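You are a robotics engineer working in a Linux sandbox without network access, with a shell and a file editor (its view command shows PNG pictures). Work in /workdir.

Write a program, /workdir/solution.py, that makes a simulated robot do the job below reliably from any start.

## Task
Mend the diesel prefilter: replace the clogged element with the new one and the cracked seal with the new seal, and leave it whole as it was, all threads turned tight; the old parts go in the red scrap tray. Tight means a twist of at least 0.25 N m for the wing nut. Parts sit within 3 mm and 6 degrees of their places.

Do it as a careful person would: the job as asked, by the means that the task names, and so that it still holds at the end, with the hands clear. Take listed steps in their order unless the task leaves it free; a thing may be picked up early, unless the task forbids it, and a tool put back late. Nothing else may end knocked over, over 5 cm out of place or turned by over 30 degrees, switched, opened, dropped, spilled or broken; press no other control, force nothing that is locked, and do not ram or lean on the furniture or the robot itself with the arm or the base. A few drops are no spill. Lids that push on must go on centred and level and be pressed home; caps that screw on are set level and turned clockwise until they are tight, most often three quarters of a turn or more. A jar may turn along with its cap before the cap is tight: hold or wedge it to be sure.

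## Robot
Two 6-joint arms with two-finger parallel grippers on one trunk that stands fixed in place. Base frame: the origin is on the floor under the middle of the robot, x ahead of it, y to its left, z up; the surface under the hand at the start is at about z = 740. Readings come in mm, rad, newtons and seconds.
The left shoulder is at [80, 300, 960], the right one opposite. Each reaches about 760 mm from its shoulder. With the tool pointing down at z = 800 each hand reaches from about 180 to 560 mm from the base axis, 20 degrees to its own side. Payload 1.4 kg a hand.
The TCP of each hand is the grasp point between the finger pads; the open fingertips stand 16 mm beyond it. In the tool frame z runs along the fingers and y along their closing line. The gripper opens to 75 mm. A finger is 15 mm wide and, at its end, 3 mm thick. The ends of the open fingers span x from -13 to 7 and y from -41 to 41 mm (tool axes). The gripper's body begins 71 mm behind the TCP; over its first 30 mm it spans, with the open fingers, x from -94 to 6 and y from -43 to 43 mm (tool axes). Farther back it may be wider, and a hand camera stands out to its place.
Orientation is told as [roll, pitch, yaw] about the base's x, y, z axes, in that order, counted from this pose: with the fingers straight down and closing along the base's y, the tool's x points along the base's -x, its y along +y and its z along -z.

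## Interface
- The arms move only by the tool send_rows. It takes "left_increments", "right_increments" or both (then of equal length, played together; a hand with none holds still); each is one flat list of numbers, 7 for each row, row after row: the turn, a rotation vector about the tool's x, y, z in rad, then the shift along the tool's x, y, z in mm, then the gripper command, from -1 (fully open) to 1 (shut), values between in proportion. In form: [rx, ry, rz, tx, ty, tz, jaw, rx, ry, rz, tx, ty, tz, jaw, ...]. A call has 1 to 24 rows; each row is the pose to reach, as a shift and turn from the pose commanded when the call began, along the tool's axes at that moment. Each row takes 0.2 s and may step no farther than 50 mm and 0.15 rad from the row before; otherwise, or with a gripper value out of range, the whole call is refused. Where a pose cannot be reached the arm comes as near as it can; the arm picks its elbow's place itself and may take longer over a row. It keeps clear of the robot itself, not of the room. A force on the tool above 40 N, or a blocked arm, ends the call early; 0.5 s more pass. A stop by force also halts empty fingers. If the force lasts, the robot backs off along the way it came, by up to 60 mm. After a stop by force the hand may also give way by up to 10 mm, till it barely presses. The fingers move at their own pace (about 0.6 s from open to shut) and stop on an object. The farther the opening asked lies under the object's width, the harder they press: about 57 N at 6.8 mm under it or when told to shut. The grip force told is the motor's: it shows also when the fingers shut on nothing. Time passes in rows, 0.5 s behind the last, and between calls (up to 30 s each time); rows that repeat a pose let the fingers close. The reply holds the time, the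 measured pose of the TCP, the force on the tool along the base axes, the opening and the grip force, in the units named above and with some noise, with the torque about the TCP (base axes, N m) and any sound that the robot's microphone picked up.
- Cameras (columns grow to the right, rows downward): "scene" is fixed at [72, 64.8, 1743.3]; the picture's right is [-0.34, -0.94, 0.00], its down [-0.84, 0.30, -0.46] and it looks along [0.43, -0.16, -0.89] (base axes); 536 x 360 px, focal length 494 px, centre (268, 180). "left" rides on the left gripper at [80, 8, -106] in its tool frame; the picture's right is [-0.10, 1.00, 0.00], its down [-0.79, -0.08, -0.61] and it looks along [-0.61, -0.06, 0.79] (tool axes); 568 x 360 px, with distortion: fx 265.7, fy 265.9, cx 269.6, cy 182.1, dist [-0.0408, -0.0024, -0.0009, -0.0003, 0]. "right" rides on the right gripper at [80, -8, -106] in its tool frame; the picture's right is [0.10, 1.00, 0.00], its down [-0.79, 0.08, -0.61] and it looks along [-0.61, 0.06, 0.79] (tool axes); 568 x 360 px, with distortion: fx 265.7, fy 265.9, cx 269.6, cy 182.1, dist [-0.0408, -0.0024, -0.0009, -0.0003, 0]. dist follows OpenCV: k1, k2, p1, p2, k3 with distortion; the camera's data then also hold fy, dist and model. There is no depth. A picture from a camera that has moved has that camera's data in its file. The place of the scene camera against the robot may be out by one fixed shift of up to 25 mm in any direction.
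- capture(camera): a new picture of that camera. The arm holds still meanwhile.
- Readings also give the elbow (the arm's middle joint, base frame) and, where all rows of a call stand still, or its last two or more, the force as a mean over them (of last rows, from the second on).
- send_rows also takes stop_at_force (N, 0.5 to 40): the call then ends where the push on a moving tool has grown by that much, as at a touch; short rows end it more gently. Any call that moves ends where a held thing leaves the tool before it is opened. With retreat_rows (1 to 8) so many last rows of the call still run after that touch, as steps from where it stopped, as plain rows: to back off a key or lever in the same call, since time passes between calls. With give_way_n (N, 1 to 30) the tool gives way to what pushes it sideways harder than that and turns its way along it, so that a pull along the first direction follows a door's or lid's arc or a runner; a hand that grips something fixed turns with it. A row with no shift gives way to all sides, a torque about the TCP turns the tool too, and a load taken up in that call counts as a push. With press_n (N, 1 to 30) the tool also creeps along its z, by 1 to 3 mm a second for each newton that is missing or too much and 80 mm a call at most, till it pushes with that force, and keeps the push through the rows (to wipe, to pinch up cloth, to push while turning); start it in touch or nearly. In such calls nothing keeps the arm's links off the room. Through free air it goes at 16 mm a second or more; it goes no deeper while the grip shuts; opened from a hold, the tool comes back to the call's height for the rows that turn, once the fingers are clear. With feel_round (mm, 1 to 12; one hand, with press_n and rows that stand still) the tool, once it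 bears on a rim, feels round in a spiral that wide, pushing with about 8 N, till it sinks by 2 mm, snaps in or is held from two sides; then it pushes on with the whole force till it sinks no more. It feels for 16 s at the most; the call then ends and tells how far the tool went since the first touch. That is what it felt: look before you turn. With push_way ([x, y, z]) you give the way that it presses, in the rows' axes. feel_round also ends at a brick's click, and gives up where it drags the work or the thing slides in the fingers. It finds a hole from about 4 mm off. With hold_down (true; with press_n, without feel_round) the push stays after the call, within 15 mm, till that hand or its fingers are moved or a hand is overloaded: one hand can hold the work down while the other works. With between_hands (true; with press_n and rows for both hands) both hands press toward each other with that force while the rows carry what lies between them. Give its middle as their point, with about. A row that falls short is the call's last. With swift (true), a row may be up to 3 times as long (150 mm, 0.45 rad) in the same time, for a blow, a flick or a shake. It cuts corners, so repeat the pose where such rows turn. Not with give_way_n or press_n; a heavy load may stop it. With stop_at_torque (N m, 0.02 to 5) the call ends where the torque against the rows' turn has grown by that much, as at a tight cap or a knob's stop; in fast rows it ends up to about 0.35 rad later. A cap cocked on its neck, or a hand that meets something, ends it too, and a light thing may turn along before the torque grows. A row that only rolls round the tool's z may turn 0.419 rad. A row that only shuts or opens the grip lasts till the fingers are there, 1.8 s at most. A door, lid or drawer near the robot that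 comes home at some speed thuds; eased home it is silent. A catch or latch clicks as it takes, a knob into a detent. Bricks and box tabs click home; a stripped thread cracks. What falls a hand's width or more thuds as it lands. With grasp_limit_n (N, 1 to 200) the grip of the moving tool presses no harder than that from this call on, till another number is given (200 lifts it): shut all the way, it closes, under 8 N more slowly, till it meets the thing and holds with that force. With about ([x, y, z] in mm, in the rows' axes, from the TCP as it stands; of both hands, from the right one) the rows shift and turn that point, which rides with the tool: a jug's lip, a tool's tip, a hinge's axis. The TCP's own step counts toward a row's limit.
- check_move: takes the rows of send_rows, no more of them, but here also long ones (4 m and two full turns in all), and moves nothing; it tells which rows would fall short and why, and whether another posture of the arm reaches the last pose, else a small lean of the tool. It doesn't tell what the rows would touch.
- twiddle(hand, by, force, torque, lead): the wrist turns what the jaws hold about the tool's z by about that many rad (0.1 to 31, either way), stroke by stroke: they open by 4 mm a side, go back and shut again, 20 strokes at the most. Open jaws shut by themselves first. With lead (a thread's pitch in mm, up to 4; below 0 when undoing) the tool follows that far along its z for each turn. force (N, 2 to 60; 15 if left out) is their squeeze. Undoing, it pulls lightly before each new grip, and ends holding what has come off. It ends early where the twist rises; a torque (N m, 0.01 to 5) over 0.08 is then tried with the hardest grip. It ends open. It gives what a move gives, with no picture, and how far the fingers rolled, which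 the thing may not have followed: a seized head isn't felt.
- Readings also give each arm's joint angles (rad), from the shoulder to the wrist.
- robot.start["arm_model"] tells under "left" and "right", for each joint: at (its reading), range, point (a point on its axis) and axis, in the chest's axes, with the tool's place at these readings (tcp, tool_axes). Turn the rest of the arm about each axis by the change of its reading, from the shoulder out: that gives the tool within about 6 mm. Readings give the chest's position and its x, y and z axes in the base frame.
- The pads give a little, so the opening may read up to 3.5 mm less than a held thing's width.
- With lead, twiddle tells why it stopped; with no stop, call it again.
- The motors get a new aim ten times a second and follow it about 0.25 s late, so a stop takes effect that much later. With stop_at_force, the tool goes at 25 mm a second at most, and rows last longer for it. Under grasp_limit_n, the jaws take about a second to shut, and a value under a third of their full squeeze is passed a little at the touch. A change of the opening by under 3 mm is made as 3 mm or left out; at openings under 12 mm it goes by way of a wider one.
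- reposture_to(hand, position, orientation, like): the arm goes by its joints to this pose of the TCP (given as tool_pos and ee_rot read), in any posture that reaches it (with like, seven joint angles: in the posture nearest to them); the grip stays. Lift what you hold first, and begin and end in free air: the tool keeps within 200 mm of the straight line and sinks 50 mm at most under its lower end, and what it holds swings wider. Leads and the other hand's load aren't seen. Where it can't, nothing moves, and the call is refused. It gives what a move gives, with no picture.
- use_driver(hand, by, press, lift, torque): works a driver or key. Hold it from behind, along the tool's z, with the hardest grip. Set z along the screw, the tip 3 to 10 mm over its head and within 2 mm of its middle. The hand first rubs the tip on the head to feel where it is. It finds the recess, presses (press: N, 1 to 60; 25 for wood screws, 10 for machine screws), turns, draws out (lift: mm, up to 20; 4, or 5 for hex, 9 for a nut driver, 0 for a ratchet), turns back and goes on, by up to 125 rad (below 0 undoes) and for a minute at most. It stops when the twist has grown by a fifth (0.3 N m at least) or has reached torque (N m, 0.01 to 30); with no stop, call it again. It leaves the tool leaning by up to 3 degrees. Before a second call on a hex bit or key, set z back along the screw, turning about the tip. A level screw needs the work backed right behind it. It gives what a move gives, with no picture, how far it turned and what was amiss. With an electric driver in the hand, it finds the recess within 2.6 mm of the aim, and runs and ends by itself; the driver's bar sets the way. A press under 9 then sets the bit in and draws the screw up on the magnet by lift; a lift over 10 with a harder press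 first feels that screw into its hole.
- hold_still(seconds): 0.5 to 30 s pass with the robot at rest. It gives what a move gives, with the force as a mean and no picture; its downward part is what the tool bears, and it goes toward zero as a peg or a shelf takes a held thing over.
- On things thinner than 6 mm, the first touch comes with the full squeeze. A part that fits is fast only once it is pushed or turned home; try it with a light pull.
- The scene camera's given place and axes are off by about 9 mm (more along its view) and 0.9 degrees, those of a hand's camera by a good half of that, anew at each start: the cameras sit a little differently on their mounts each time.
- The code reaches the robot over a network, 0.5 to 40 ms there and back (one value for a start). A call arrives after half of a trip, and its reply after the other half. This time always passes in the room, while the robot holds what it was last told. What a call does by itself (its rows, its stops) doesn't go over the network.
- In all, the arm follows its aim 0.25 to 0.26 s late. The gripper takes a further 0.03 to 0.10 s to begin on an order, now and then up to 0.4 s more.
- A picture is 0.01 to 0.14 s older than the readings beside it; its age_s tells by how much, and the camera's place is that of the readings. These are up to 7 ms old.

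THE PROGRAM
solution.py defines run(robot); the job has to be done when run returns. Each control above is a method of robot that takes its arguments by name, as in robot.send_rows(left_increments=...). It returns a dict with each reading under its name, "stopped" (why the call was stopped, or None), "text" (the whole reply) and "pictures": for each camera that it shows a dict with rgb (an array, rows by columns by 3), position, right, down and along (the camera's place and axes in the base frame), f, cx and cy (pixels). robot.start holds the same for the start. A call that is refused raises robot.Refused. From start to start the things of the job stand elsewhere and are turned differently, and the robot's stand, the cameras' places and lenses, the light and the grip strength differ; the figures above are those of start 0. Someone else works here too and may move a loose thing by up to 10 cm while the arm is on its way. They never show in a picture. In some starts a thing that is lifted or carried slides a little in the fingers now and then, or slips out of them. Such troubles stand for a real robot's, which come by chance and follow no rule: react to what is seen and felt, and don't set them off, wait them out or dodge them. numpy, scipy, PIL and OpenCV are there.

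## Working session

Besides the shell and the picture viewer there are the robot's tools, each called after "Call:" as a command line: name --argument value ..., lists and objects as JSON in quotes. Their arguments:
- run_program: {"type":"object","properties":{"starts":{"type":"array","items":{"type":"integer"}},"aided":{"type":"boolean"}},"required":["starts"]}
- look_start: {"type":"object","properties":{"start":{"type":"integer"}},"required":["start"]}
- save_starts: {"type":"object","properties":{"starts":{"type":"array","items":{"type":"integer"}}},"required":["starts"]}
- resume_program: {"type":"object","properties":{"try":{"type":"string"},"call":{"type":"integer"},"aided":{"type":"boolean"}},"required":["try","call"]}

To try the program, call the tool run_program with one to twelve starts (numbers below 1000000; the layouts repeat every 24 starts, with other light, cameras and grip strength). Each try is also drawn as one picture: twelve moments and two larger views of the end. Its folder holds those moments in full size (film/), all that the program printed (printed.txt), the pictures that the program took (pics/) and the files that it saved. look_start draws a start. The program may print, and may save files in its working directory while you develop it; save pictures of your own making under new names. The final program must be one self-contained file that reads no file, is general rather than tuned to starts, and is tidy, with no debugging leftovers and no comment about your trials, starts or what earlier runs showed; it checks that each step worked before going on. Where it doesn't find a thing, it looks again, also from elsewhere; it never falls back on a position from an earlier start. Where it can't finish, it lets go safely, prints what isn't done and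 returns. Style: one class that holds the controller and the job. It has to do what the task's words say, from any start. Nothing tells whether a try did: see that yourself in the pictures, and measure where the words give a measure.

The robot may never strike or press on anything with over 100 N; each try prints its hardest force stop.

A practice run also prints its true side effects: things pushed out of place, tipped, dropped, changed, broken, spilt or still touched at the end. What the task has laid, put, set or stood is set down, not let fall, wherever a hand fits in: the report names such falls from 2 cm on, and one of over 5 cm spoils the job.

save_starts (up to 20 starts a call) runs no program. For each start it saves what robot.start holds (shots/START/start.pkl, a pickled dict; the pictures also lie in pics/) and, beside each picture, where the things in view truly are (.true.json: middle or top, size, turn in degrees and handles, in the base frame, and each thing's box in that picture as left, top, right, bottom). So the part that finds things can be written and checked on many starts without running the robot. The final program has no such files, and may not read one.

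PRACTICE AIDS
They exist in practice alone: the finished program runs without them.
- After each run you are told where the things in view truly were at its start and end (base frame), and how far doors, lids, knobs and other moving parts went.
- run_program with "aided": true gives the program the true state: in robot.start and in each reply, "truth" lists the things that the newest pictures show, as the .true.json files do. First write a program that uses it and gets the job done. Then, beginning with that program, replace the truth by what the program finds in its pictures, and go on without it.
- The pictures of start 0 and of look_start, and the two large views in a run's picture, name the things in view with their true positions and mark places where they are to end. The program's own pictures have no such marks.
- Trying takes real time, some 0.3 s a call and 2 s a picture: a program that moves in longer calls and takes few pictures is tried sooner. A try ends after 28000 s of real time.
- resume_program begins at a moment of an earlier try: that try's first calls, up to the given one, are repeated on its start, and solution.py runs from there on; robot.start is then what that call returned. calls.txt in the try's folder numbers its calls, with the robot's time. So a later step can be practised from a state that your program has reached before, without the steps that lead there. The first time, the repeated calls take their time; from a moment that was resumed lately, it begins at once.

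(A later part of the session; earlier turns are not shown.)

```bash
cd /workdir && dev/mk full.py; cat src/30_class.py
```

```text
# ---------------------------------------------------------------- the arms' errors
# What is estimated for each arm, as slices of one vector, and how well it is known beforehand.

OFFSETS, SAG, PLAY, MOUNT, STAND = (slice(6 * i, 6 * i + 6) for i in range(5))
USUAL_ERRORS = np.zeros(30)
USUAL_ERRORS[PLAY] = np.array([-0.18, -0.02, 0, 0, -0.09, -0.03]) * DEGREE
ERROR_SIZES = np.r_[
    np.full(6, 2.2 * DEGREE),
    np.array([0.01, 0.8, 0.8, 0.8, 0.8, 0.01]) * DEGREE,
    np.array([0.1, 0.05, 0.05, 0.05, 0.08, 0.08]) * DEGREE,
    3.5, 3.5, 7, np.full(3, 0.35 * DEGREE),
    20, 20, 15, 1.2 * DEGREE, 1.2 * DEGREE, 3 * DEGREE]
JOINT_SLACK = np.array([0.06, 0.04, 0.04, 0.06, 0.06, 0.06]) * DEGREE
STIFFNESS = np.array([80, 75, 75, 10, 10, 10]) * 1e3
LAG = np.array([3, 6.5, 5, 4.7, 5, 4]) * 1e-3
DRIFT = np.repeat([3, 0.02], 3)
LONGEST_ROW = np.array([49, 0.147])


class PrefilterMender:
    """The controller of both arms, what they see, and the job itself."""

    def __init__(self, robot):
        self.robot = robot
        self.reading = robot.start
        self.arms = [self.build_arm(name) for name in HANDS]
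        self.things, self.surveys, self.last_seen, self.setbacks = {}, [], None, 0
        self.random = np.random.default_rng(0)

    # ------------------------------------------------------------ kinematics

    def build_arm(self, name):
        """An arm's link lengths, joint ranges and state, from the model in the first reading."""
        model, used = self.reading["arm_model"][name], [0, 1, 3, 4, 5, 6]
        chest = np.array(self.reading["chest position"])
        points, axes = np.array(model["point"])[used] + chest, np.array(model["axis"])[used]
        tool = frame(Rotation.from_matrix(np.transpose(model["tool_axes"])).as_rotvec(),
                     model["tcp"] + chest)
        shoulder = np.r_[points[0, :2], points[1, 2]]
        wrist = points[5] + axes[5] * ((points[4] - points[5]) @ axes[5])
        arm = SimpleNamespace(
            name=name, side=np.sign(shoulder[1]), shoulder=shoulder,
            links=np.linalg.norm(np.diff([shoulder, *points[1:4], wrist], axis=0), axis=1),
            wrist=carry(np.linalg.inv(tool), wrist)[0], limits=None,
            errors=USUAL_ERRORS.copy(), doubt=np.diag(ERROR_SIZES ** 2),
            sightings=[], finger_sightings=[], play=np.zeros(6), slack=np.zeros(6), trimmed=np.zeros(6),
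            gain=np.ones(3, np.float32), width=OPEN, at_home=False, load=None, grip=None, hold=None)
        joints = self.inverse(arm, tool)[0]
        own_axes = gap(tool, self.forward(arm, joints + 0.1 * np.eye(6)))[:, 3:] @ tool[:3, :3].T
        sense = np.sign((own_axes * axes).sum(1))
        room = np.array(model["range"])[used].T - np.array(model["at"])[used]
        arm.limits = np.sort(joints + sense * room, axis=0)
        arm.aim = self.read_pose(arm)
        arm.joints = arm.goal = self.inverse(arm, arm.aim)[0]
        picture = self.reading["pictures"][name]
        axes = np.c_[picture["right"], picture["down"], picture["along"]]
        camera = frame(Rotation.from_matrix(axes).as_rotvec(), picture["position"])
        arm.mount = np.linalg.inv(arm.aim) @ camera
        return arm

    def read(self, arm, what):
        return np.array(self.reading[f"{arm.name}_{what}"], float)

    def opening(self, arm):
        return float(self.read(arm, "opening"))

    def read_pose(self, arm):
        turn = Rotation.from_euler("xyz", self.read(arm, "ee_rot")).as_rotvec()
        return frame(turn, self.read(arm, "tool_pos")) @ turned(Y, np.pi)

    @staticmethod
    def forward(arm, joints):
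        """The tool's pose at these joint angles, for a faultless arm."""
        pitches = np.cumsum(joints[..., 1:4], -1)
        out = arm.links[0] + np.sin(pitches) @ arm.links[1:]
        up = np.cos(pitches) @ arm.links[1:]
        return (frame(np.multiply.outer(joints[..., 0], Z), arm.shoulder)
                @ frame(np.multiply.outer(pitches[..., 2], Y), np.stack([out, 0 * out, up], -1))
                @ turned(X, joints[..., 4]) @ turned(Z, joints[..., 5]) @ shifted(-arm.wrist))

    @staticmethod
    def inverse(arm, pose):
        """Joint angles for a pose, and the angle left to the nearest limit (negative: no reach)."""
        wrist = carry(pose, arm.wrist)[..., 0, :] - arm.shoulder
        swing = bearing(wrist)
        local = turned(Z, -swing) @ pose
        pitch = np.arctan2(local[..., 0, 2], local[..., 2, 2]) % (2 * np.pi)
        inset, upper, fore, hand = arm.links
        out = np.hypot(wrist[..., 0], wrist[..., 1]) - inset - hand * np.sin(pitch)
        up = wrist[..., 2] - hand * np.cos(pitch)
        stretch = (out ** 2 + up ** 2 - upper ** 2 - fore ** 2) / (2 * upper * fore)
        elbow = np.arccos(np.clip(stretch, -1, 1))
        lift = np.arctan2(out, up) - np.arctan2(fore * np.sin(elbow), upper + fore * np.cos(elbow))
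        joints = np.stack([swing, lift, elbow, pitch - lift - elbow,
                           -np.arcsin(np.clip(local[..., 1, 2], -1, 1)),
                           np.arctan2(local[..., 1, 0], local[..., 1, 1])], -1)
        if arm.limits is None:
            return joints, None
        room = np.minimum(joints - arm.limits[0], arm.limits[1] - joints).min(-1)
        return joints, np.minimum(room, elbow - 0.3)

    @staticmethod
    def joint_errors(errors, joints, play):
        """How far the joints truly stand from their readings: offset, sag and play."""
        upper, fore, hand = np.moveaxis(np.sin(np.cumsum(joints[..., 1:4], -1)), -1, 0)
        weight = np.stack([0 * hand, 0.55 * upper + 0.4 * fore + 0.1 * hand, fore + 0.3 * hand,
                           hand, np.sin(joints[..., 4]), 0 * hand], -1)
        return errors[OFFSETS] + errors[SAG] * weight + errors[PLAY] * play

    @staticmethod
    def stand(arm, errors):
        return shifted(arm.shoulder) @ step(errors[STAND]) @ shifted(-arm.shoulder)

    def true_pose(self, arm, errors, joints, play):
        true_joints = joints + self.joint_errors(errors, joints, play)
        return self.stand(arm, errors) @ self.forward(arm, true_joints)

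    def tool(self, arm):
        """Where the tool truly is."""
        return self.true_pose(arm, arm.errors, arm.joints + arm.slack, arm.play)

    def solve(self, arm, pose):
        """The joint readings at which the tool truly has this pose, and the room to the limits."""
        true_joints, room = self.inverse(arm, np.linalg.inv(self.stand(arm, arm.errors)) @ pose)
        joints = true_joints
        for _ in range(2):
            joints = true_joints - self.joint_errors(arm.errors, joints, arm.play)
        joints = joints - arm.slack
        spare = np.minimum(joints - arm.limits[0], arm.limits[1] - joints).min(-1)
        return joints, np.minimum(np.minimum(spare, joints[..., 2] - 0.3), room)

    # ------------------------------------------------------------ moving

    def note(self, reply):
        """Take in a reply's readings."""
        self.reading = reply
        for arm in self.arms:
            joints = self.inverse(arm, self.read_pose(arm))[0]
            self.track(arm, joints)

    @staticmethod
    def track(arm, joints):
        """Follow on which side each joint's play is taken up."""
        moved = joints - arm.joints
        arm.play = np.clip(arm.play + moved / 0.004, -1, 1)
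        arm.slack = arm.slack * np.exp(-np.abs(moved).max() / 0.5)
        arm.joints = joints

    def send(self, arm, path, widths=None, **options):
        """Play a path of joint angles, one row each. Returns why it was stopped, or None.

        Each joint's aim runs ahead by as much as friction makes the joint trail it.
        """
        path = np.atleast_2d(path)
        widths = np.broadcast_to(arm.width if widths is None else widths, len(path))
        ahead, aims = np.zeros(6), []
        for before, joints in zip(np.vstack([arm.goal, path]), path):
            ahead = np.clip(ahead + (joints - before) / 0.003, -1, 1)
            aims.append(joints + LAG * ahead)
        poses = self.forward(arm, np.array(aims))
        if np.allclose(path, arm.goal, atol=1e-7):
            poses[:] = arm.aim
        lead = gap(arm.aim, poses[0])
        extra = int((np.linalg.norm(lead.reshape(2, 3), axis=1) / LONGEST_ROW).max()
                    / (3 if "swift" in options else 1))
        poses = np.r_[arm.aim @ step(np.outer(np.linspace(0, 1, extra + 2)[1:], lead)), poses[1:]]
        path, widths = (np.r_[values[[0] * extra], values] for values in (path, widths))
        for first in range(0, len(poses), 24):
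            part = slice(first, first + 24)
            rows = gap(arm.aim, poses[part])
            rows = np.c_[rows[:, 3:], rows[:, :3], np.clip(1 - 2 * widths[part] / OPEN, -1, 1)]
            self.reading = self.robot.send_rows(
                **{f"{arm.name}_increments": rows.round(7).ravel().tolist()}, **options)
            arm.aim, arm.goal, arm.width = poses[part][-1], path[part][-1], widths[part][-1]
            stopped = self.reading["stopped"]
            if "out of reach" in self.reading["text"]:
                stopped = stopped or "out of reach"
            if stopped:
                self.take_over(arm, self.reading)
            else:
                if np.abs(path[part] - arm.joints).max() > 0.05:
                    miss = self.inverse(arm, self.read_pose(arm))[0] - arm.goal
                    for joints in path[part]:
                        self.track(arm, joints + miss)
                self.note(self.reading)
            if arm.load and ("left the tool" in (stopped or "") or self.opening(arm) < 2.5):
                name, arm.load, self.last_seen = arm.load, None, (self.tool(arm) @ arm.hold)[:3, 3]
                raise Setback(f"the {name} has slipped out of the fingers")
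            if stopped:
                return stopped
        return None

    def take_over(self, arm, reply):
        """Go on from where a stopped call has left the arm."""
        self.note(reply)
        arm.aim, arm.goal, arm.trimmed = self.read_pose(arm), arm.joints, np.zeros(6)

    def trim(self, arm):
        """Put most of what the hand is off its path down to drift, as far as drift can go."""
        miss = gap(self.forward(arm, arm.goal), self.read_pose(arm))
        size = np.linalg.norm(miss / DRIFT)
        total = arm.trimmed + miss * size ** 2 / (1 + size ** 2)
        self.retrim(arm, total / max(1, np.linalg.norm(total / DRIFT) / 2.3))

    @staticmethod
    def retrim(arm, total):
        arm.aim, arm.trimmed, arm.goal = arm.aim @ step(total - arm.trimmed), total, arm.joints

    def goal_tool(self, arm):
        """Where the tool would truly be if it followed its path exactly."""
        return self.true_pose(arm, arm.errors, arm.goal + arm.slack, arm.play)

    def paced(self, arm, corners, pace, turn=0.115):
        """Rows along a path of joint angles, none longer than the pace."""
        corners = np.vstack([arm.goal, corners])
        fine = np.vstack([corners[:1]] + [np.linspace(a, b, 13)[1:]
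                                          for a, b in zip(corners, corners[1:])])
        poses = self.forward(arm, fine)
        steps = np.linalg.norm(gap(poses[:-1], poses[1:]).reshape(-1, 2, 3), axis=2)
        return self.rows_by_time(fine, (steps / (pace, turn)).max(1))

    @staticmethod
    def rows_by_time(path, durations):
        time = np.r_[0, np.cumsum(durations + 1e-9)]
        moments = np.linspace(0, time[-1], int(np.ceil(time[-1])) + 1)[1:]
        return np.transpose([np.interp(moments, time, column) for column in path.T])

    def glide(self, arm, goal, pace=20.0, rest=0, **options):
        """Move the tool in a straight line."""
        start = self.goal_tool(arm)
        poses = start @ step(np.outer(np.linspace(0, 1, 9)[1:], gap(start, goal)))
        path = self.paced(arm, self.solve(arm, poses)[0], pace)
        return self.send(arm, np.vstack([path] + [path[-1:]] * rest), **options)

    def settle(self, arm, goal, aside, point=(0, 0, 0), height=3.5, tries=6):
        """Nudge the arm until a point on the tool is no farther aside of its goal than this.

        The last millimetres are made with the wrist, whose friction counts least.
        """
        for attempt in range(tries + 1):
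            self.trim(arm)
            tool = self.tool(arm)
            miss = (carry(goal, point) - carry(tool, point))[0]
            near = abs(miss[2]) < height and np.linalg.norm(gap(tool, goal)[3:]) < 0.025
            if near and np.hypot(*miss[:2]) < aside:
                return True
            if attempt == tries:
                return False
            joints = self.solve(arm, goal)[0]
            if near and np.hypot(*miss[:2]) < 3.5:
                bends = 0.01 * np.eye(6)[3:5]
                bent = self.true_pose(arm, arm.errors, arm.joints + arm.slack + bends, arm.play)
                ways = carry(bent, point)[:, 0] - carry(tool, point)
                joints = arm.joints + np.linalg.solve(ways[:, :2].T, miss[:2]) @ bends
            self.send(arm, self.paced(arm, joints, 20))

    def bearing_down(self, arm, pose, force):
        """The joints' aim at which the soft arm, held at this pose, pushes straight down."""
        joints = self.solve(arm, pose)[0]
        rise = (self.forward(arm, joints + 1e-4 * np.eye(6)) - self.forward(arm, joints))[:, 2, 3]
        return joints - force * rise / 1e-4 / STIFFNESS

    def jaws(self, arm, width, rows=2, **options):
        """Open or shut the fingers where the hand stands. Returns the opening reached."""
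        self.send(arm, np.tile(arm.goal, (rows, 1)), width, **options)
        return self.opening(arm)
```

Call:
run_program --starts '[207,208,209,210,211,212,213,214,215,216,217,218]' --aided true

```text
start 207: the program ran to its end; ended at 866 s after 491 calls; force stops 0; side effects: none; picture: runs/054_start207/film.png
truly, at the start (base frame, mm): new seal middle [350.0, -163.0, 755.0], turned -80.0 degrees; new element middle [306.0, -49.0, 770.0], turned -173.0 degrees; filter bowl middle [400.0, 50.0, 842.0], turned -90.0 degrees; wing nut middle [400.0, 50.0, 899.0], turned -90.0 degrees; clogged element middle [400.0, 50.0, 833.0], turned -90.0 degrees; cracked seal middle [400.0, 50.0, 793.0], turned -90.0 degrees; scrap top [400.0, 320.0, 744.0], turned -90.0 degrees; red scrap tray middle [400.0, 320.0, 755.0], turned -90.0 degrees; seal rest middle [350.0, -163.0, 746.0], turned -80.0 degrees; leaflet middle [673.0, 10.0, 873.0], turned -86.0 degrees
truly, at the end (base frame, mm): new seal middle [400.0, 50.0, 793.0], turned -52.0 degrees; new element middle [400.0, 50.0, 833.0], turned 158.0 degrees; filter bowl middle [400.0, 49.0, 842.0], turned 138.0 degrees; wing nut middle [400.0, 50.0, 900.0], turned 136.0 degrees; clogged element middle [400.0, 273.0, 774.0], turned 107.0 degrees; cracked seal middle [398.0, 346.0, 747.0], turned -67.0 degrees; scrap top [400.0, 320.0, 744.0], turned -90.0 degrees; red scrap tray middle [400.0, 320.0, 755.0], turned -90.0 degrees; seal rest middle [350.0, -163.0, 746.0], turned -80.0 degrees
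t=866 The filter is mended.

start 208: the program ran to its end; ended at 865 s after 489 calls; force stops 0; side effects: none; picture: runs/054_start208/film.png
truly, at the start (base frame, mm): new seal middle [362.0, -267.0, 755.0], turned -73.0 degrees; new element middle [391.0, -376.0, 770.0], turned 51.0 degrees; element collar middle [400.0, -100.0, 872.0], turned -90.0 degrees; filter bowl middle [400.0, -100.0, 842.0], turned -90.0 degrees; wing nut middle [400.0, -100.0, 899.0], turned -90.0 degrees; clogged element middle [400.0, -100.0, 833.0], turned -90.0 degrees; cracked seal middle [400.0, -100.0, 793.0], turned -90.0 degrees; scrap top [400.0, 170.0, 744.0], turned -90.0 degrees; seal rest middle [362.0, -267.0, 746.0], turned -73.0 degrees; red scrap tray middle [400.0, 170.0, 755.0], turned -90.0 degrees; leaflet middle [626.0, 26.0, 873.0], turned -86.0 degrees
truly, at the end (base frame, mm): new seal middle [400.0, -100.0, 793.0], turned -31.0 degrees; new element middle [399.0, -100.0, 833.0], turned -99.0 degrees; element collar middle [400.0, -100.0, 872.0], turned -106.0 degrees; filter bowl middle [400.0, -100.0, 842.0], turned 104.0 degrees; wing nut middle [400.0, -100.0, 900.0], turned -153.0 degrees; clogged element middle [404.0, 125.0, 774.0], turned 149.0 degrees; cracked seal middle [402.0, 196.0, 747.0], turned -95.0 degrees; scrap top [400.0, 170.0, 744.0], turned -90.0 degrees; seal rest middle [362.0, -268.0, 746.0], turned -74.0 degrees; red scrap tray middle [400.0, 170.0, 755.0], turned -90.0 degrees
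t=865 The filter is mended.

start 209: the program ran to its end; ended at 961 s after 580 calls; force stops 0; side effects: none; picture: runs/054_start209/film.png
truly, at the start (base frame, mm): new seal middle [458.0, -102.0, 755.0], turned -60.0 degrees; new element middle [476.0, -238.0, 770.0], turned 29.0 degrees; element collar middle [450.0, 50.0, 872.0], turned -90.0 degrees; filter bowl middle [450.0, 50.0, 842.0], turned -90.0 degrees; wing nut middle [450.0, 50.0, 899.0], turned -90.0 degrees; clogged element middle [450.0, 50.0, 833.0], turned -90.0 degrees; cracked seal middle [450.0, 50.0, 793.0], turned -90.0 degrees; scrap top [450.0, 320.0, 744.0], turned -90.0 degrees; red scrap tray middle [450.0, 320.0, 755.0], turned -90.0 degrees; seal rest middle [458.0, -102.0, 746.0], turned -60.0 degrees; leaflet middle [672.0, 172.0, 873.0], turned -94.0 degrees
truly, at the end (base frame, mm): new seal middle [450.0, 51.0, 793.0], turned -46.0 degrees; new element middle [450.0, 50.0, 833.0], turned 66.0 degrees; filter bowl middle [450.0, 51.0, 842.0], turned 105.0 degrees; wing nut middle [450.0, 50.0, 900.0], turned 7.0 degrees; clogged element middle [451.0, 368.0, 774.0], turned 166.0 degrees; cracked seal middle [450.0, 296.0, 747.0], turned -42.0 degrees; scrap top [450.0, 320.0, 744.0], turned -90.0 degrees; red scrap tray middle [450.0, 320.0, 755.0], turned -90.0 degrees; seal rest middle [462.0, -101.0, 746.0], turned -53.0 degrees
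t=961 Setback: the new seal has slipped out of the fingers | Setback: the collar or something near it has moved | Setback: the bowl or something near it has moved | The filter is mended.

start 210: the program ran to its end; ended at 890 s after 508 calls; force stops 0; side effects: none; picture: runs/054_start210/film.png
truly, at the start (base frame, mm): new seal middle [325.0, -272.0, 755.0], turned -82.0 degrees; new element middle [485.0, -180.0, 770.0], turned -84.0 degrees; element collar middle [400.0, -100.0, 872.0], turned -90.0 degrees; filter bowl middle [400.0, -100.0, 842.0], turned -90.0 degrees; wing nut middle [400.0, -100.0, 899.0], turned -90.0 degrees; clogged element middle [400.0, -100.0, 833.0], turned -90.0 degrees; cracked seal middle [400.0, -100.0, 793.0], turned -90.0 degrees; scrap top [400.0, 170.0, 744.0], turned -90.0 degrees; seal rest middle [325.0, -272.0, 746.0], turned -82.0 degrees; red scrap tray middle [400.0, 170.0, 755.0], turned -90.0 degrees; leaflet middle [688.0, 8.0, 873.0], turned -93.0 degrees
truly, at the end (base frame, mm): new seal middle [400.0, -100.0, 793.0], turned 102.0 degrees; new element middle [400.0, -100.0, 833.0], turned -85.0 degrees; element collar middle [400.0, -100.0, 872.0], turned 103.0 degrees; filter bowl middle [401.0, -100.0, 842.0], turned -90.0 degrees; wing nut middle [400.0, -100.0, 900.0], turned -151.0 degrees; clogged element middle [403.0, 124.0, 774.0], turned 150.0 degrees; cracked seal middle [400.0, 197.0, 747.0], turned -90.0 degrees; scrap top [400.0, 170.0, 744.0], turned -90.0 degrees; seal rest middle [326.0, -272.0, 746.0], turned -81.0 degrees; red scrap tray middle [400.0, 170.0, 755.0], turned -90.0 degrees
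t=890 Setback: the collar or something near it has moved | The filter is mended.

start 211: the program ran to its end; ended at 829 s after 478 calls; force stops 0; side effects: none; picture: runs/054_start211/film.png
truly, at the start (base frame, mm): new seal middle [260.0, -319.0, 755.0], turned -128.0 degrees; new element middle [434.0, -241.0, 770.0], turned -156.0 degrees; filter bowl middle [350.0, -100.0, 842.0], turned -90.0 degrees; wing nut middle [350.0, -100.0, 899.0], turned -90.0 degrees; clogged element middle [350.0, -100.0, 833.0], turned -90.0 degrees; cracked seal middle [350.0, -100.0, 793.0], turned -90.0 degrees; scrap top [350.0, 170.0, 744.0], turned -90.0 degrees; red scrap tray middle [350.0, 170.0, 755.0], turned -90.0 degrees; seal rest middle [260.0, -319.0, 746.0], turned -128.0 degrees; leaflet middle [625.0, -68.0, 873.0], turned -76.0 degrees
truly, at the end (base frame, mm): new seal middle [350.0, -100.0, 793.0], turned -144.0 degrees; new element middle [350.0, -100.0, 833.0], turned 69.0 degrees; element collar middle [349.0, -100.0, 872.0], turned -91.0 degrees; filter bowl middle [351.0, -101.0, 842.0], turned -89.0 degrees; wing nut middle [350.0, -100.0, 900.0], turned 60.0 degrees; clogged element middle [349.0, 122.0, 774.0], turned -59.0 degrees; cracked seal middle [348.0, 197.0, 747.0], turned -93.0 degrees; scrap top [350.0, 170.0, 744.0], turned -90.0 degrees; seal rest middle [259.0, -318.0, 746.0], turned -129.0 degrees; red scrap tray middle [350.0, 170.0, 755.0], turned -90.0 degrees
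t=829 The filter is mended.

start 212: the program ran to its end; ended at 857 s after 505 calls; force stops 0; side effects: none; picture: runs/054_start212/film.png
truly, at the start (base frame, mm): new seal middle [401.0, -141.0, 755.0], turned -78.0 degrees; new element middle [482.0, -78.0, 770.0], turned 61.0 degrees; filter bowl middle [400.0, 50.0, 842.0], turned -90.0 degrees; wing nut middle [400.0, 50.0, 899.0], turned -90.0 degrees; clogged element middle [400.0, 50.0, 833.0], turned -90.0 degrees; cracked seal middle [400.0, 50.0, 793.0], turned -90.0 degrees; scrap top [400.0, 320.0, 744.0], turned -90.0 degrees; red scrap tray middle [400.0, 320.0, 755.0], turned -90.0 degrees; seal rest middle [401.0, -141.0, 746.0], turned -78.0 degrees; leaflet middle [677.0, 72.0, 873.0], turned -94.0 degrees
truly, at the end (base frame, mm): new seal middle [399.0, 50.0, 793.0], turned -65.0 degrees; new element middle [400.0, 50.0, 833.0], turned -60.0 degrees; element collar middle [399.0, 50.0, 872.0], turned -91.0 degrees; filter bowl middle [401.0, 50.0, 842.0], turned -92.0 degrees; wing nut middle [400.0, 50.0, 900.0], turned 144.0 degrees; clogged element middle [400.0, 365.0, 774.0], turned -62.0 degrees; cracked seal middle [399.0, 294.0, 747.0], turned -15.0 degrees; scrap top [400.0, 320.0, 744.0], turned -90.0 degrees; red scrap tray middle [400.0, 320.0, 755.0], turned -90.0 degrees; seal rest middle [400.0, -141.0, 746.0], turned -78.0 degrees
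t=858 The filter is mended.

start 213: the program ran to its end; ended at 923 s after 515 calls; force stops 0; side effects: none; picture: runs/054_start213/film.png
truly, at the start (base frame, mm): new seal middle [323.0, -180.0, 755.0], turned -51.0 degrees; new element middle [521.0, -103.0, 770.0], turned -171.0 degrees; element collar middle [450.0, -50.0, 872.0], turned -90.0 degrees; filter bowl middle [450.0, -50.0, 842.0], turned -90.0 degrees; wing nut middle [450.0, -50.0, 899.0], turned -90.0 degrees; clogged element middle [450.0, -50.0, 833.0], turned -90.0 degrees; cracked seal middle [450.0, -50.0, 793.0], turned -90.0 degrees; scrap top [450.0, 220.0, 744.0], turned -90.0 degrees; red scrap tray middle [450.0, 220.0, 755.0], turned -90.0 degrees; seal rest middle [323.0, -180.0, 746.0], turned -51.0 degrees; leaflet middle [673.0, -9.0, 873.0], turned -87.0 degrees
truly, at the end (base frame, mm): new seal middle [450.0, -50.0, 793.0], turned -72.0 degrees; new element middle [450.0, -50.0, 833.0], turned 52.0 degrees; element collar middle [451.0, -50.0, 872.0], turned -91.0 degrees; filter bowl middle [450.0, -50.0, 842.0], turned 11.0 degrees; wing nut middle [450.0, -50.0, 900.0], turned -153.0 degrees; clogged element middle [451.0, 265.0, 774.0], turned -2.0 degrees; cracked seal middle [453.0, 193.0, 747.0], turned -17.0 degrees; scrap top [450.0, 220.0, 744.0], turned -90.0 degrees; seal rest middle [325.0, -180.0, 746.0], turned -52.0 degrees; red scrap tray middle [450.0, 220.0, 755.0], turned -90.0 degrees
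t=923 Setback: the bowl or something near it has moved | The filter is mended.

start 214: the program ran to its end; ended at 719 s after 439 calls; force stops 0; side effects: none; picture: runs/054_start214/film.png
truly, at the start (base frame, mm): new seal middle [299.0, -80.0, 755.0], turned -85.0 degrees; new element middle [386.0, -62.0, 770.0], turned 20.0 degrees; filter bowl middle [400.0, 50.0, 842.0], turned -90.0 degrees; wing nut middle [400.0, 50.0, 899.0], turned -90.0 degrees; clogged element middle [400.0, 50.0, 833.0], turned -90.0 degrees; cracked seal middle [400.0, 50.0, 793.0], turned -90.0 degrees; scrap top [400.0, 320.0, 744.0], turned -90.0 degrees; red scrap tray middle [400.0, 320.0, 755.0], turned -90.0 degrees; seal rest middle [299.0, -80.0, 746.0], turned -85.0 degrees; leaflet middle [670.0, -60.0, 873.0], turned -81.0 degrees
truly, at the end (base frame, mm): new seal middle [400.0, 50.0, 793.0], turned -153.0 degrees; new element middle [400.0, 50.0, 833.0], turned -119.0 degrees; element collar middle [400.0, 50.0, 872.0], turned 131.0 degrees; filter bowl middle [400.0, 50.0, 842.0], turned -6.0 degrees; wing nut middle [242.0, 54.0, 749.0], turned -177.0 degrees; clogged element middle [402.0, 369.0, 774.0], turned -18.0 degrees; cracked seal middle [403.0, 294.0, 747.0], turned -15.0 degrees; scrap top [400.0, 320.0, 744.0], turned -90.0 degrees; seal rest middle [291.0, -80.0, 746.0], turned -84.0 degrees; red scrap tray middle [400.0, 320.0, 755.0], turned -90.0 degrees; leaflet middle [670.0, -60.0, 873.0], turned -81.0 degrees
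t=718 Setback: the nut has slipped out of the fingers | Setback: the fingers did not get hold of the new seal | Setback: the bowl or something near it has moved | Setback: no hand can get at the nut | Setback: no hand can get at the nut | Setback: no hand can get at the nut | Setback: no hand can get at the nut | Setback: no hand can get at the nut | Setback: something is in the hand's way

start 215: the program ran to its end; ended at 907 s after 514 calls; force stops 0; side effects: none; picture: runs/054_start215/film.png
truly, at the start (base frame, mm): new seal middle [434.0, -236.0, 755.0], turned -71.0 degrees; new element middle [529.0, -236.0, 770.0], turned 93.0 degrees; filter bowl middle [400.0, -50.0, 842.0], turned -90.0 degrees; wing nut middle [400.0, -50.0, 899.0], turned -90.0 degrees; clogged element middle [400.0, -50.0, 833.0], turned -90.0 degrees; cracked seal middle [400.0, -50.0, 793.0], turned -90.0 degrees; scrap top [400.0, 220.0, 744.0], turned -90.0 degrees; seal rest middle [434.0, -236.0, 746.0], turned -71.0 degrees; red scrap tray middle [400.0, 220.0, 755.0], turned -90.0 degrees; leaflet middle [697.0, -74.0, 873.0], turned -100.0 degrees
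truly, at the end (base frame, mm): new seal middle [400.0, -50.0, 793.0], turned -52.0 degrees; new element middle [400.0, -49.0, 833.0], turned -90.0 degrees; element collar middle [400.0, -51.0, 872.0], turned 76.0 degrees; filter bowl middle [400.0, -51.0, 842.0], turned -90.0 degrees; wing nut middle [400.0, -50.0, 900.0], turned 35.0 degrees; clogged element middle [405.0, 269.0, 774.0], turned 166.0 degrees; cracked seal middle [405.0, 196.0, 747.0], turned -52.0 degrees; scrap top [400.0, 220.0, 744.0], turned -90.0 degrees; seal rest middle [435.0, -235.0, 746.0], turned -70.0 degrees; red scrap tray middle [400.0, 220.0, 755.0], turned -90.0 degrees
t=907 Setback: the collar or something near it has moved | The filter is mended.

start 216: the program ran to its end; ended at 904 s after 519 calls; force stops 0; side effects: none; picture: runs/054_start216/film.png
truly, at the start (base frame, mm): new seal middle [472.0, -271.0, 755.0], turned -96.0 degrees; new element middle [381.0, -235.0, 770.0], turned 101.0 degrees; element collar middle [500.0, -150.0, 872.0], turned -90.0 degrees; filter bowl middle [500.0, -150.0, 842.0], turned -90.0 degrees; wing nut middle [500.0, -150.0, 899.0], turned -90.0 degrees; clogged element middle [500.0, -150.0, 833.0], turned -90.0 degrees; cracked seal middle [500.0, -150.0, 793.0], turned -90.0 degrees; scrap top [500.0, 120.0, 744.0], turned -90.0 degrees; seal rest middle [472.0, -271.0, 746.0], turned -96.0 degrees; red scrap tray middle [500.0, 120.0, 755.0], turned -90.0 degrees; leaflet middle [735.0, -116.0, 873.0], turned -79.0 degrees
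truly, at the end (base frame, mm): new seal middle [500.0, -150.0, 793.0], turned -66.0 degrees; new element middle [500.0, -150.0, 833.0], turned -49.0 degrees; element collar middle [500.0, -150.0, 872.0], turned -86.0 degrees; filter bowl middle [500.0, -151.0, 842.0], turned -91.0 degrees; wing nut middle [500.0, -150.0, 900.0], turned 10.0 degrees; clogged element middle [483.0, 71.0, 774.0], turned 58.0 degrees; cracked seal middle [523.0, 148.0, 747.0], turned -53.0 degrees; scrap top [500.0, 120.0, 744.0], turned -90.0 degrees; seal rest middle [472.0, -271.0, 746.0], turned -96.0 degrees
t=904 Setback: the old seal has slipped out of the fingers | The filter is mended.

start 217: the program ran to its end; ended at 915 s after 528 calls; force stops 0; side effects: none; picture: runs/054_start217/film.png
truly, at the start (base frame, mm): new seal middle [419.0, -300.0, 755.0], turned -125.0 degrees; new element middle [442.0, -158.0, 770.0], turned 75.0 degrees; filter bowl middle [400.0, -50.0, 842.0], turned -90.0 degrees; wing nut middle [400.0, -50.0, 899.0], turned -90.0 degrees; clogged element middle [400.0, -50.0, 833.0], turned -90.0 degrees; cracked seal middle [400.0, -50.0, 793.0], turned -90.0 degrees; scrap top [400.0, 220.0, 744.0], turned -90.0 degrees; seal rest middle [419.0, -300.0, 746.0], turned -125.0 degrees; red scrap tray middle [400.0, 220.0, 755.0], turned -90.0 degrees; leaflet middle [666.0, -55.0, 873.0], turned -91.0 degrees
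truly, at the end (base frame, mm): new seal middle [400.0, -50.0, 793.0], turned -158.0 degrees; new element middle [400.0, -50.0, 833.0], turned -57.0 degrees; element collar middle [400.0, -51.0, 872.0], turned 132.0 degrees; filter bowl middle [400.0, -50.0, 842.0], turned 44.0 degrees; wing nut middle [400.0, -50.0, 900.0], turned -108.0 degrees; clogged element middle [399.0, 267.0, 774.0], turned 162.0 degrees; cracked seal middle [406.0, 195.0, 747.0], turned -67.0 degrees; scrap top [400.0, 220.0, 744.0], turned -90.0 degrees; seal rest middle [418.0, -300.0, 746.0], turned -126.0 degrees; red scrap tray middle [400.0, 220.0, 755.0], turned -90.0 degrees
t=915 The filter is mended.

start 218: the program ran to its end; ended at 931 s after 520 calls; force stops 0; side effects: none; picture: runs/054_start218/film.png
truly, at the start (base frame, mm): new seal middle [486.0, -179.0, 755.0], turned -99.0 degrees; new element middle [475.0, 150.0, 770.0], turned -39.0 degrees; element collar middle [450.0, 50.0, 872.0], turned -90.0 degrees; filter bowl middle [450.0, 50.0, 842.0], turned -90.0 degrees; wing nut middle [450.0, 50.0, 899.0], turned -90.0 degrees; clogged element middle [450.0, 50.0, 833.0], turned -90.0 degrees; cracked seal middle [450.0, 50.0, 793.0], turned -90.0 degrees; scrap top [450.0, 320.0, 744.0], turned -90.0 degrees; red scrap tray middle [450.0, 320.0, 755.0], turned -90.0 degrees; seal rest middle [486.0, -179.0, 746.0], turned -99.0 degrees; leaflet middle [675.0, 84.0, 873.0], turned -102.0 degrees
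truly, at the end (base frame, mm): new seal middle [450.0, 50.0, 793.0], turned 144.0 degrees; new element middle [450.0, 50.0, 833.0], turned 80.0 degrees; element collar middle [450.0, 50.0, 872.0], turned -95.0 degrees; filter bowl middle [450.0, 50.0, 842.0], turned -91.0 degrees; clogged element middle [451.0, 366.0, 774.0], turned 165.0 degrees; cracked seal middle [449.0, 296.0, 747.0], turned -59.0 degrees; scrap top [450.0, 320.0, 744.0], turned -90.0 degrees; red scrap tray middle [450.0, 320.0, 755.0], turned -90.0 degrees; seal rest middle [486.0, -179.0, 746.0], turned -99.0 degrees
t=931 Setback: the new element or something near it has moved | The filter is mended.
```

```bash
cd /workdir; tail -12 runs/054_start218/trace.txt | cut -c1-150; grep -B7 -A9 "^Setback: the nut has" runs/054_start214/trace.txt | cut -c1-170; grep -A40 "STEP screw_on" runs/054_start214/trace.txt | cut -c1-170;  grep -B4 -A5 "^Setback: the old" runs/054_start216/trace.txt | cut -c1-170; grep -B8 -A12 "^Setback: the new seal has" runs/054_start209/trace.txt | cut -c1-170
```

```text
482 t855 onstud nut True [0.86 0.85 58] at [  0.1   0.2 161.9] lean 0 err [0.1 0.2 0.4] tilt 0 yawerr -0
491 t893 !! stopped in row 20 (left hand): the torque grew by the amount asked; the commande @ screw_on/run_down/swing
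496 t898 onstud nut True [0.93 0.89 56] at [  0.2   0.1 160. ] lean 0 err [0.2 0.1 0.5] tilt 0 yawerr -1
502 t910 !! stopped in row 9 (left hand): the torque grew by the amount asked; the commanded @ screw_on/tighten/swing
507 t915 onstud nut True [0.87 0.92 57] at [  0.   -0.1 159.9] lean 0 err [ 0.  -0.1  0.4] tilt 0 yawerr -1
507 t915 == STEP check_scrap
510 t921 measure tray True [0.87 0.84 54] at [  0.3 270.   17.9] lean 1 err [0.3 0.  2.9] tilt 0
513 t924 measure old element True [0.89 0.97 93] at [  0.3 316.3  34.4] lean 1 err [-0.7  0.3  0.4] tilt 0
516 t926 measure tray True [0.88 0.82 53] at [  0.5 270.4  18.1] lean 1 err [0.5 0.4 3.1] tilt 0
519 t928 measure old seal True [0.94 0.69 53] at [ -0.1 246.5   7.5] lean 0 err [0.9 0.5 0.5] tilt 0
519 t928 == STEP clear_away
The filter is mended.
55 t76 head left False shift 0.0
55 t76 onstud nut True [0.89 0.90 45] at [ -0.2  -0.3 160. ] lean 0 err [-0.2 -0.3  0.5] tilt 0 yawerr 1
73 t122 head left False shift 0.0
73 t122 onstud nut True [0.83 0.73 40] at [  0.2  -0.2 161.8] lean 1 err [ 0.2 -0.2 -0.7] tilt 0 yawerr -0
91 t168 head left False shift 0.0
91 t168 onstud nut True [0.81 0.82 56] at [ -0.5  -0.6 165.5] lean 0 err [-0.5 -0.6  0. ] tilt 0 yawerr -1
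107 t205 !! stopped in row 1 (left hand): the held thing left the tool; the commanded pose i @ bring_over/look_round/jaws
Setback: the nut has slipped out of the fingers
110 t209 spot nut True at [-158.2    2.8    9. ] lean 90 err [-0.2 -1.2  0. ] tilt 90 yawerr -34
113 t213 spot nut True at [-160.2    2.3    9.1] lean 90 err [-2.2 -1.7  0.1] tilt 90 yawerr -34
113 t213 measure nut True [0.83 0.79 49] at [-160.2    2.3    9.1] lean 90 err [-2.2 -1.7  0.1] tilt 90 yawerr -35
116 t217 spot nut True at [-159.7    2.8    9.1] lean 90 err [-1.7 -1.2  0.1] tilt 90 yawerr -34
116 t217 measure nut True [0.74 0.73 36] at [-159.9    2.8    9.1] lean 90 err [-1.9 -1.2  0.1] tilt 90 yawerr -34
116 t217 == STEP transfer bowl bench
119 t221 head left False shift 0.0
119 t221 onstud bowl True [0.88 0.89 73] at [ -0.3   0.4 104.6] lean 0 err [-0.3  0.4  2.6] tilt 0
119 t221 PICK bowl left grip 0 cost 7.8
411 t674 == STEP screw_on
414 t678 spot nut True at [-158.1    2.6    9.1] lean 90 err [-0.1 -1.4  0.1] tilt 90 yawerr -35
414 t678 measure nut True [0.74 0.80 39] at [-158.2    2.6    9.1] lean 90 err [-0.2 -1.4  0.1] tilt 90 yawerr -35
Setback: no hand can get at the nut
417 t681 spot nut True at [-157.6    3.1    9.1] lean 90 err [ 0.4 -0.9  0.1] tilt 90 yawerr -34
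417 t681 measure nut True [0.74 0.73 36] at [-157.7    3.2    9.1] lean 90 err [ 0.3 -0.8  0.1] tilt 90 yawerr -34
Setback: no hand can get at the nut
420 t685 spot nut True at [-157.5    2.6    9.1] lean 90 err [ 0.5 -1.4  0.1] tilt 90 yawerr -35
420 t685 measure nut True [0.74 0.80 39] at [-157.6    2.7    9.1] lean 90 err [ 0.4 -1.3  0.1] tilt 90 yawerr -35
Setback: no hand can get at the nut
423 t690 spot nut True at [-157.9    2.4    9.1] lean 90 err [ 0.1 -1.6  0.1] tilt 90 yawerr -34
423 t690 measure nut True [0.81 0.66 41] at [-158.     2.3    9.1] lean 90 err [ 0.  -1.7  0.1] tilt 90 yawerr -35
Setback: no hand can get at the nut
426 t694 spot nut True at [-157.8    2.2    9.1] lean 90 err [ 0.2 -1.8  0.1] tilt 90 yawerr -34
426 t694 measure nut True [0.82 0.65 40] at [-157.9    2.     9.1] lean 90 err [ 0.1 -2.   0.1] tilt 90 yawerr -35
Setback: no hand can get at the nut
429 t698 spot nut True at [-158.5    3.8    9.1] lean 90 err [-0.5 -0.2  0.1] tilt 90 yawerr -14
429 t698 measure nut True [0.82 0.74 37] at [-158.4    3.8    9.1] lean 90 err [-0.4 -0.2  0.1] tilt 90 yawerr -14
429 t698 PICK nut right grip 11 cost 18.3
434 t714 measure nut True [0.83 0.69 35] at [-158.2    4.8    9.1] lean 90 err [-0.2  0.8  0.1] tilt 90 yawerr -2
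435 t715 !!  right hand out of reach, approached as far as the arm can: row 3 (row 3: the arm would meet the robot's body; short by 13.0 mm and 0.122 rad) @ pick/lower/gl
Setback: something is in the hand's way
223 t372 measure tray True [0.59 0.98 51] at [ -1.1 272.7  17.3] lean 0 err [-1.1  2.7  2.3] tilt 0
227 t380 onstud old seal True [0.85 0.70 54] at [-0.1  0.2 63.5] lean 4 err [-0.1  0.2  2. ] tilt 5
227 t380 PICK old seal left grip 0 cost 8.0
235 t400 !! stopped in row 6 (left hand): the held thing left the tool; the commanded pose i @ pick/pick/glide
Setback: the old seal has slipped out of the fingers
238 t405 measure tray True [0.72 0.67 36] at [  3.6 273.1  16.7] lean 1 err [3.6 3.1 1.7] tilt 0
241 t409 onstud old seal True [0.56 0.88 49] at [ 0.2 -2.7 64.3] lean 12 err [-1.8  0.3  1.8] tilt 12
241 t409 PICK old seal left grip 7 cost 11.0
250 t425 picked 8.1
253 t431 load old seal [0.68 0.94 48] change 2.5 8 open 8.1 at [  2.7 301.6  63.1] lean 24 err [-1.3 -0.4  1.1] tilt 23
244 t398 measure tray True [0.97 0.77 51] at [ -0.  270.8  17.4] lean 1 err [-0.   0.8  2.4] tilt 0
247 t401 measure old seal True [0.81 0.73 56] at [ -0.1 246.6   7.7] lean 0 err [-0.1  0.6  0.7] tilt 0
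247 t401 == STEP fit_new_seal
250 t407 measure new seal True [1.00 0.81 78] at [  10.  -153.4   14.7] lean 0 err [ 2.  -1.4 -0.3] tilt 0
250 t407 PICK new seal right grip 7 cost 6.3
255 t420 measure new seal True [0.84 0.78 64] at [   7.4 -154.7   14.4] lean 0 err [-0.6 -2.7 -0.6] tilt 0
260 t426 picked 8.5
261 t428 !! stopped in row 4 (right hand): the held thing left the tool; the commanded pose  @ bring_over/travel/follow_route
Setback: the new seal has slipped out of the fingers
264 t433 spot new seal False 
267 t436 spot new seal True at [  -6.2 -131.4   15.1] lean 1 err [-2.2 -0.4  4.6] tilt 15
270 t440 measure new seal True [1.00 0.90 86] at [  -4.9 -131.1   11. ] lean 14 err [-0.9 -0.1  0.5] tilt 15
270 t440 PICK new seal right grip 6 cost 6.0
273 t446 measure new seal True [0.94 0.75 70] at [  -4.8 -133.    10.7] lean 14 err [-0.8 -2.   0.2] tilt 15
278 t453 picked 8.1
281 t457 load new seal [0.76 0.92 60] change 2.6 4 open 7.9 at [  2.7  -2.  179.5] lean 4 err [-0.3  0.   1.5] tilt 4
285 t461 load new seal [0.64 0.98 52] change 0.3 0 open 7.9 at [-0.8  2.2 75.5] lean 0 err [0.2 0.2 0.5] tilt 0
289 t464 settle FAILED [1.29 0.78 2.76]
290 t465 let go new seal off [-0.4  0.6  0.1] F [-5.4 -1.3  2.8]
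296 t473 onstud new seal True [0.89 0.86 68] at [-0.6  0.8 63.3] lean 4 err [ 0.4 -0.2  0.8] tilt 5
313 t507 onstud new seal True [0.65 1.00 36] at [-0.2  0.3 55.3] lean 1 err [-0.2 -0.7  2.3] tilt 0
```

```bash
cd /workdir && for d in runs/05[1234]_*; do awk -v d=${d##*/} '/PICK old seal/{s=s" |"$6" g"$8} /picked/&&p{s=s" p"$4} {if($3=="PICK")p=($5=="seal"&&$4=="old")} /load old seal/{match($0,/open [0-9.]+/); o=substr($0,RSTART+5,RLENGTH-5); match($0,/change [0-9.]+ [0-9]+/); s=s" "o"/"substr($0,RSTART+7,RLENGTH-7)} /old seal has slipped/{s=s" SLIP"} END{print d,s}' $d/trace.txt; done
```

```text
051_start176  |left g4 p7.8 7.8/2.8 5
051_start177 
051_start178 
051_start179  |left g0 p7.5 7.5/4.3 8 7.5/0.2 1
051_start180  |right g0 p7.9 7.9/0.2 2
051_start181  |left g0 p7.8 7.8/2.4 5
051_start182  |left g4 p7.8 7.8/1.4 3
051_start183  |left g4 p7.5 7.5/1.5 2
051_start184  |left g0 p7.9 7.9/3.2 1
051_start185  |left g4 p7.9 7.9/1.7 4
051_start186  |left g4 p7.4 7.4/2.0 1
051_start187  |left g0 p8.0 8.0/1.9 4
052_start177  |left g5 p7.6 7.6/1.3 3
052_start178 
052_start188  |left g5 p7.3 7.3/2.8 5
052_start189  |right g5 p7.6 7.6/4.8 11 7.6/0.5 1
052_start190  |left g5 p8.0 8.0/0.9 2
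052_start191  |right g0 p7.7 7.7/0.6 2
052_start192  |left g0 SLIP |right g5 |right g2 |right g5 |right g0 p7.8 7.8/1.0 6 7.8/0.4 2
052_start193  |right g5 SLIP |right g0 p8.2 8.2/1.3 3
052_start194  |left g5 p7.6 7.6/3.7 7 7.6/0.2 1
052_start195  |left g5 p7.8 7.8/5.3 12 7.8/0.4 1
052_start196  |left g5 p7.6 7.6/3.9 9 7.6/0.5 1
052_start197  |right g0 p7.5 7.5/1.6 2
053_start178  |right g0 p7.8 7.8/3.3 7 7.8/0.1 0
053_start192  |left g0 SLIP |right g2 |right g0 |right g2 p6.9 6.9/4.0 5 6.9/0.9 1
053_start195  |left g0 SLIP |right g2 p7.8 7.8/2.6 1
053_start198  |right g0 p7.7 7.7/3.4 2
053_start199  |right g0 p7.7 7.7/0.7 3
053_start200  |right g0 p7.8 7.8/1.2 2
053_start201  |left g6 p8.0 8.0/3.6 5
053_start202  |right g0 p7.8 7.8/1.8 3
053_start203  |left g6 p7.8 7.8/4.4 7 7.8/0.2 0
053_start204  |right g0 p8.1 8.1/0.6 3
053_start205  |left g0 p8.2 8.2/1.8 1
053_start206  |left g6 p7.4 7.4/3.4 6 7.4/0.4 0
054_start207  |left g0 p8.0 8.0/0.9 1
054_start208  |left g0 p7.8 7.8/1.0 1
054_start209  |left g6 p7.9 7.9/1.9 1
054_start210  |left g0 p7.8 7.8/1.0 2
054_start211  |left g0 p7.7 7.7/0.7 1
054_start212  |left g6 p8.0 8.2/5.3 4 8.2/4.7 3 8.0/0.2 0
054_start213  |left g6 p7.6 7.6/1.6 3
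054_start214  |left g6 p7.9 7.9/1.9 3
054_start215  |right g0 p7.9 7.9/3.6 10 7.9/0.2 0
054_start216  |left g0 SLIP |left g7 p8.1 8.1/2.5 8 7.8/0.1 1
054_start217  |right g6 p7.7 7.7/4.4 8 7.7/5.9 2 7.7/0.3 1
054_start218  |left g6 p7.8 7.8/1.6 4
```

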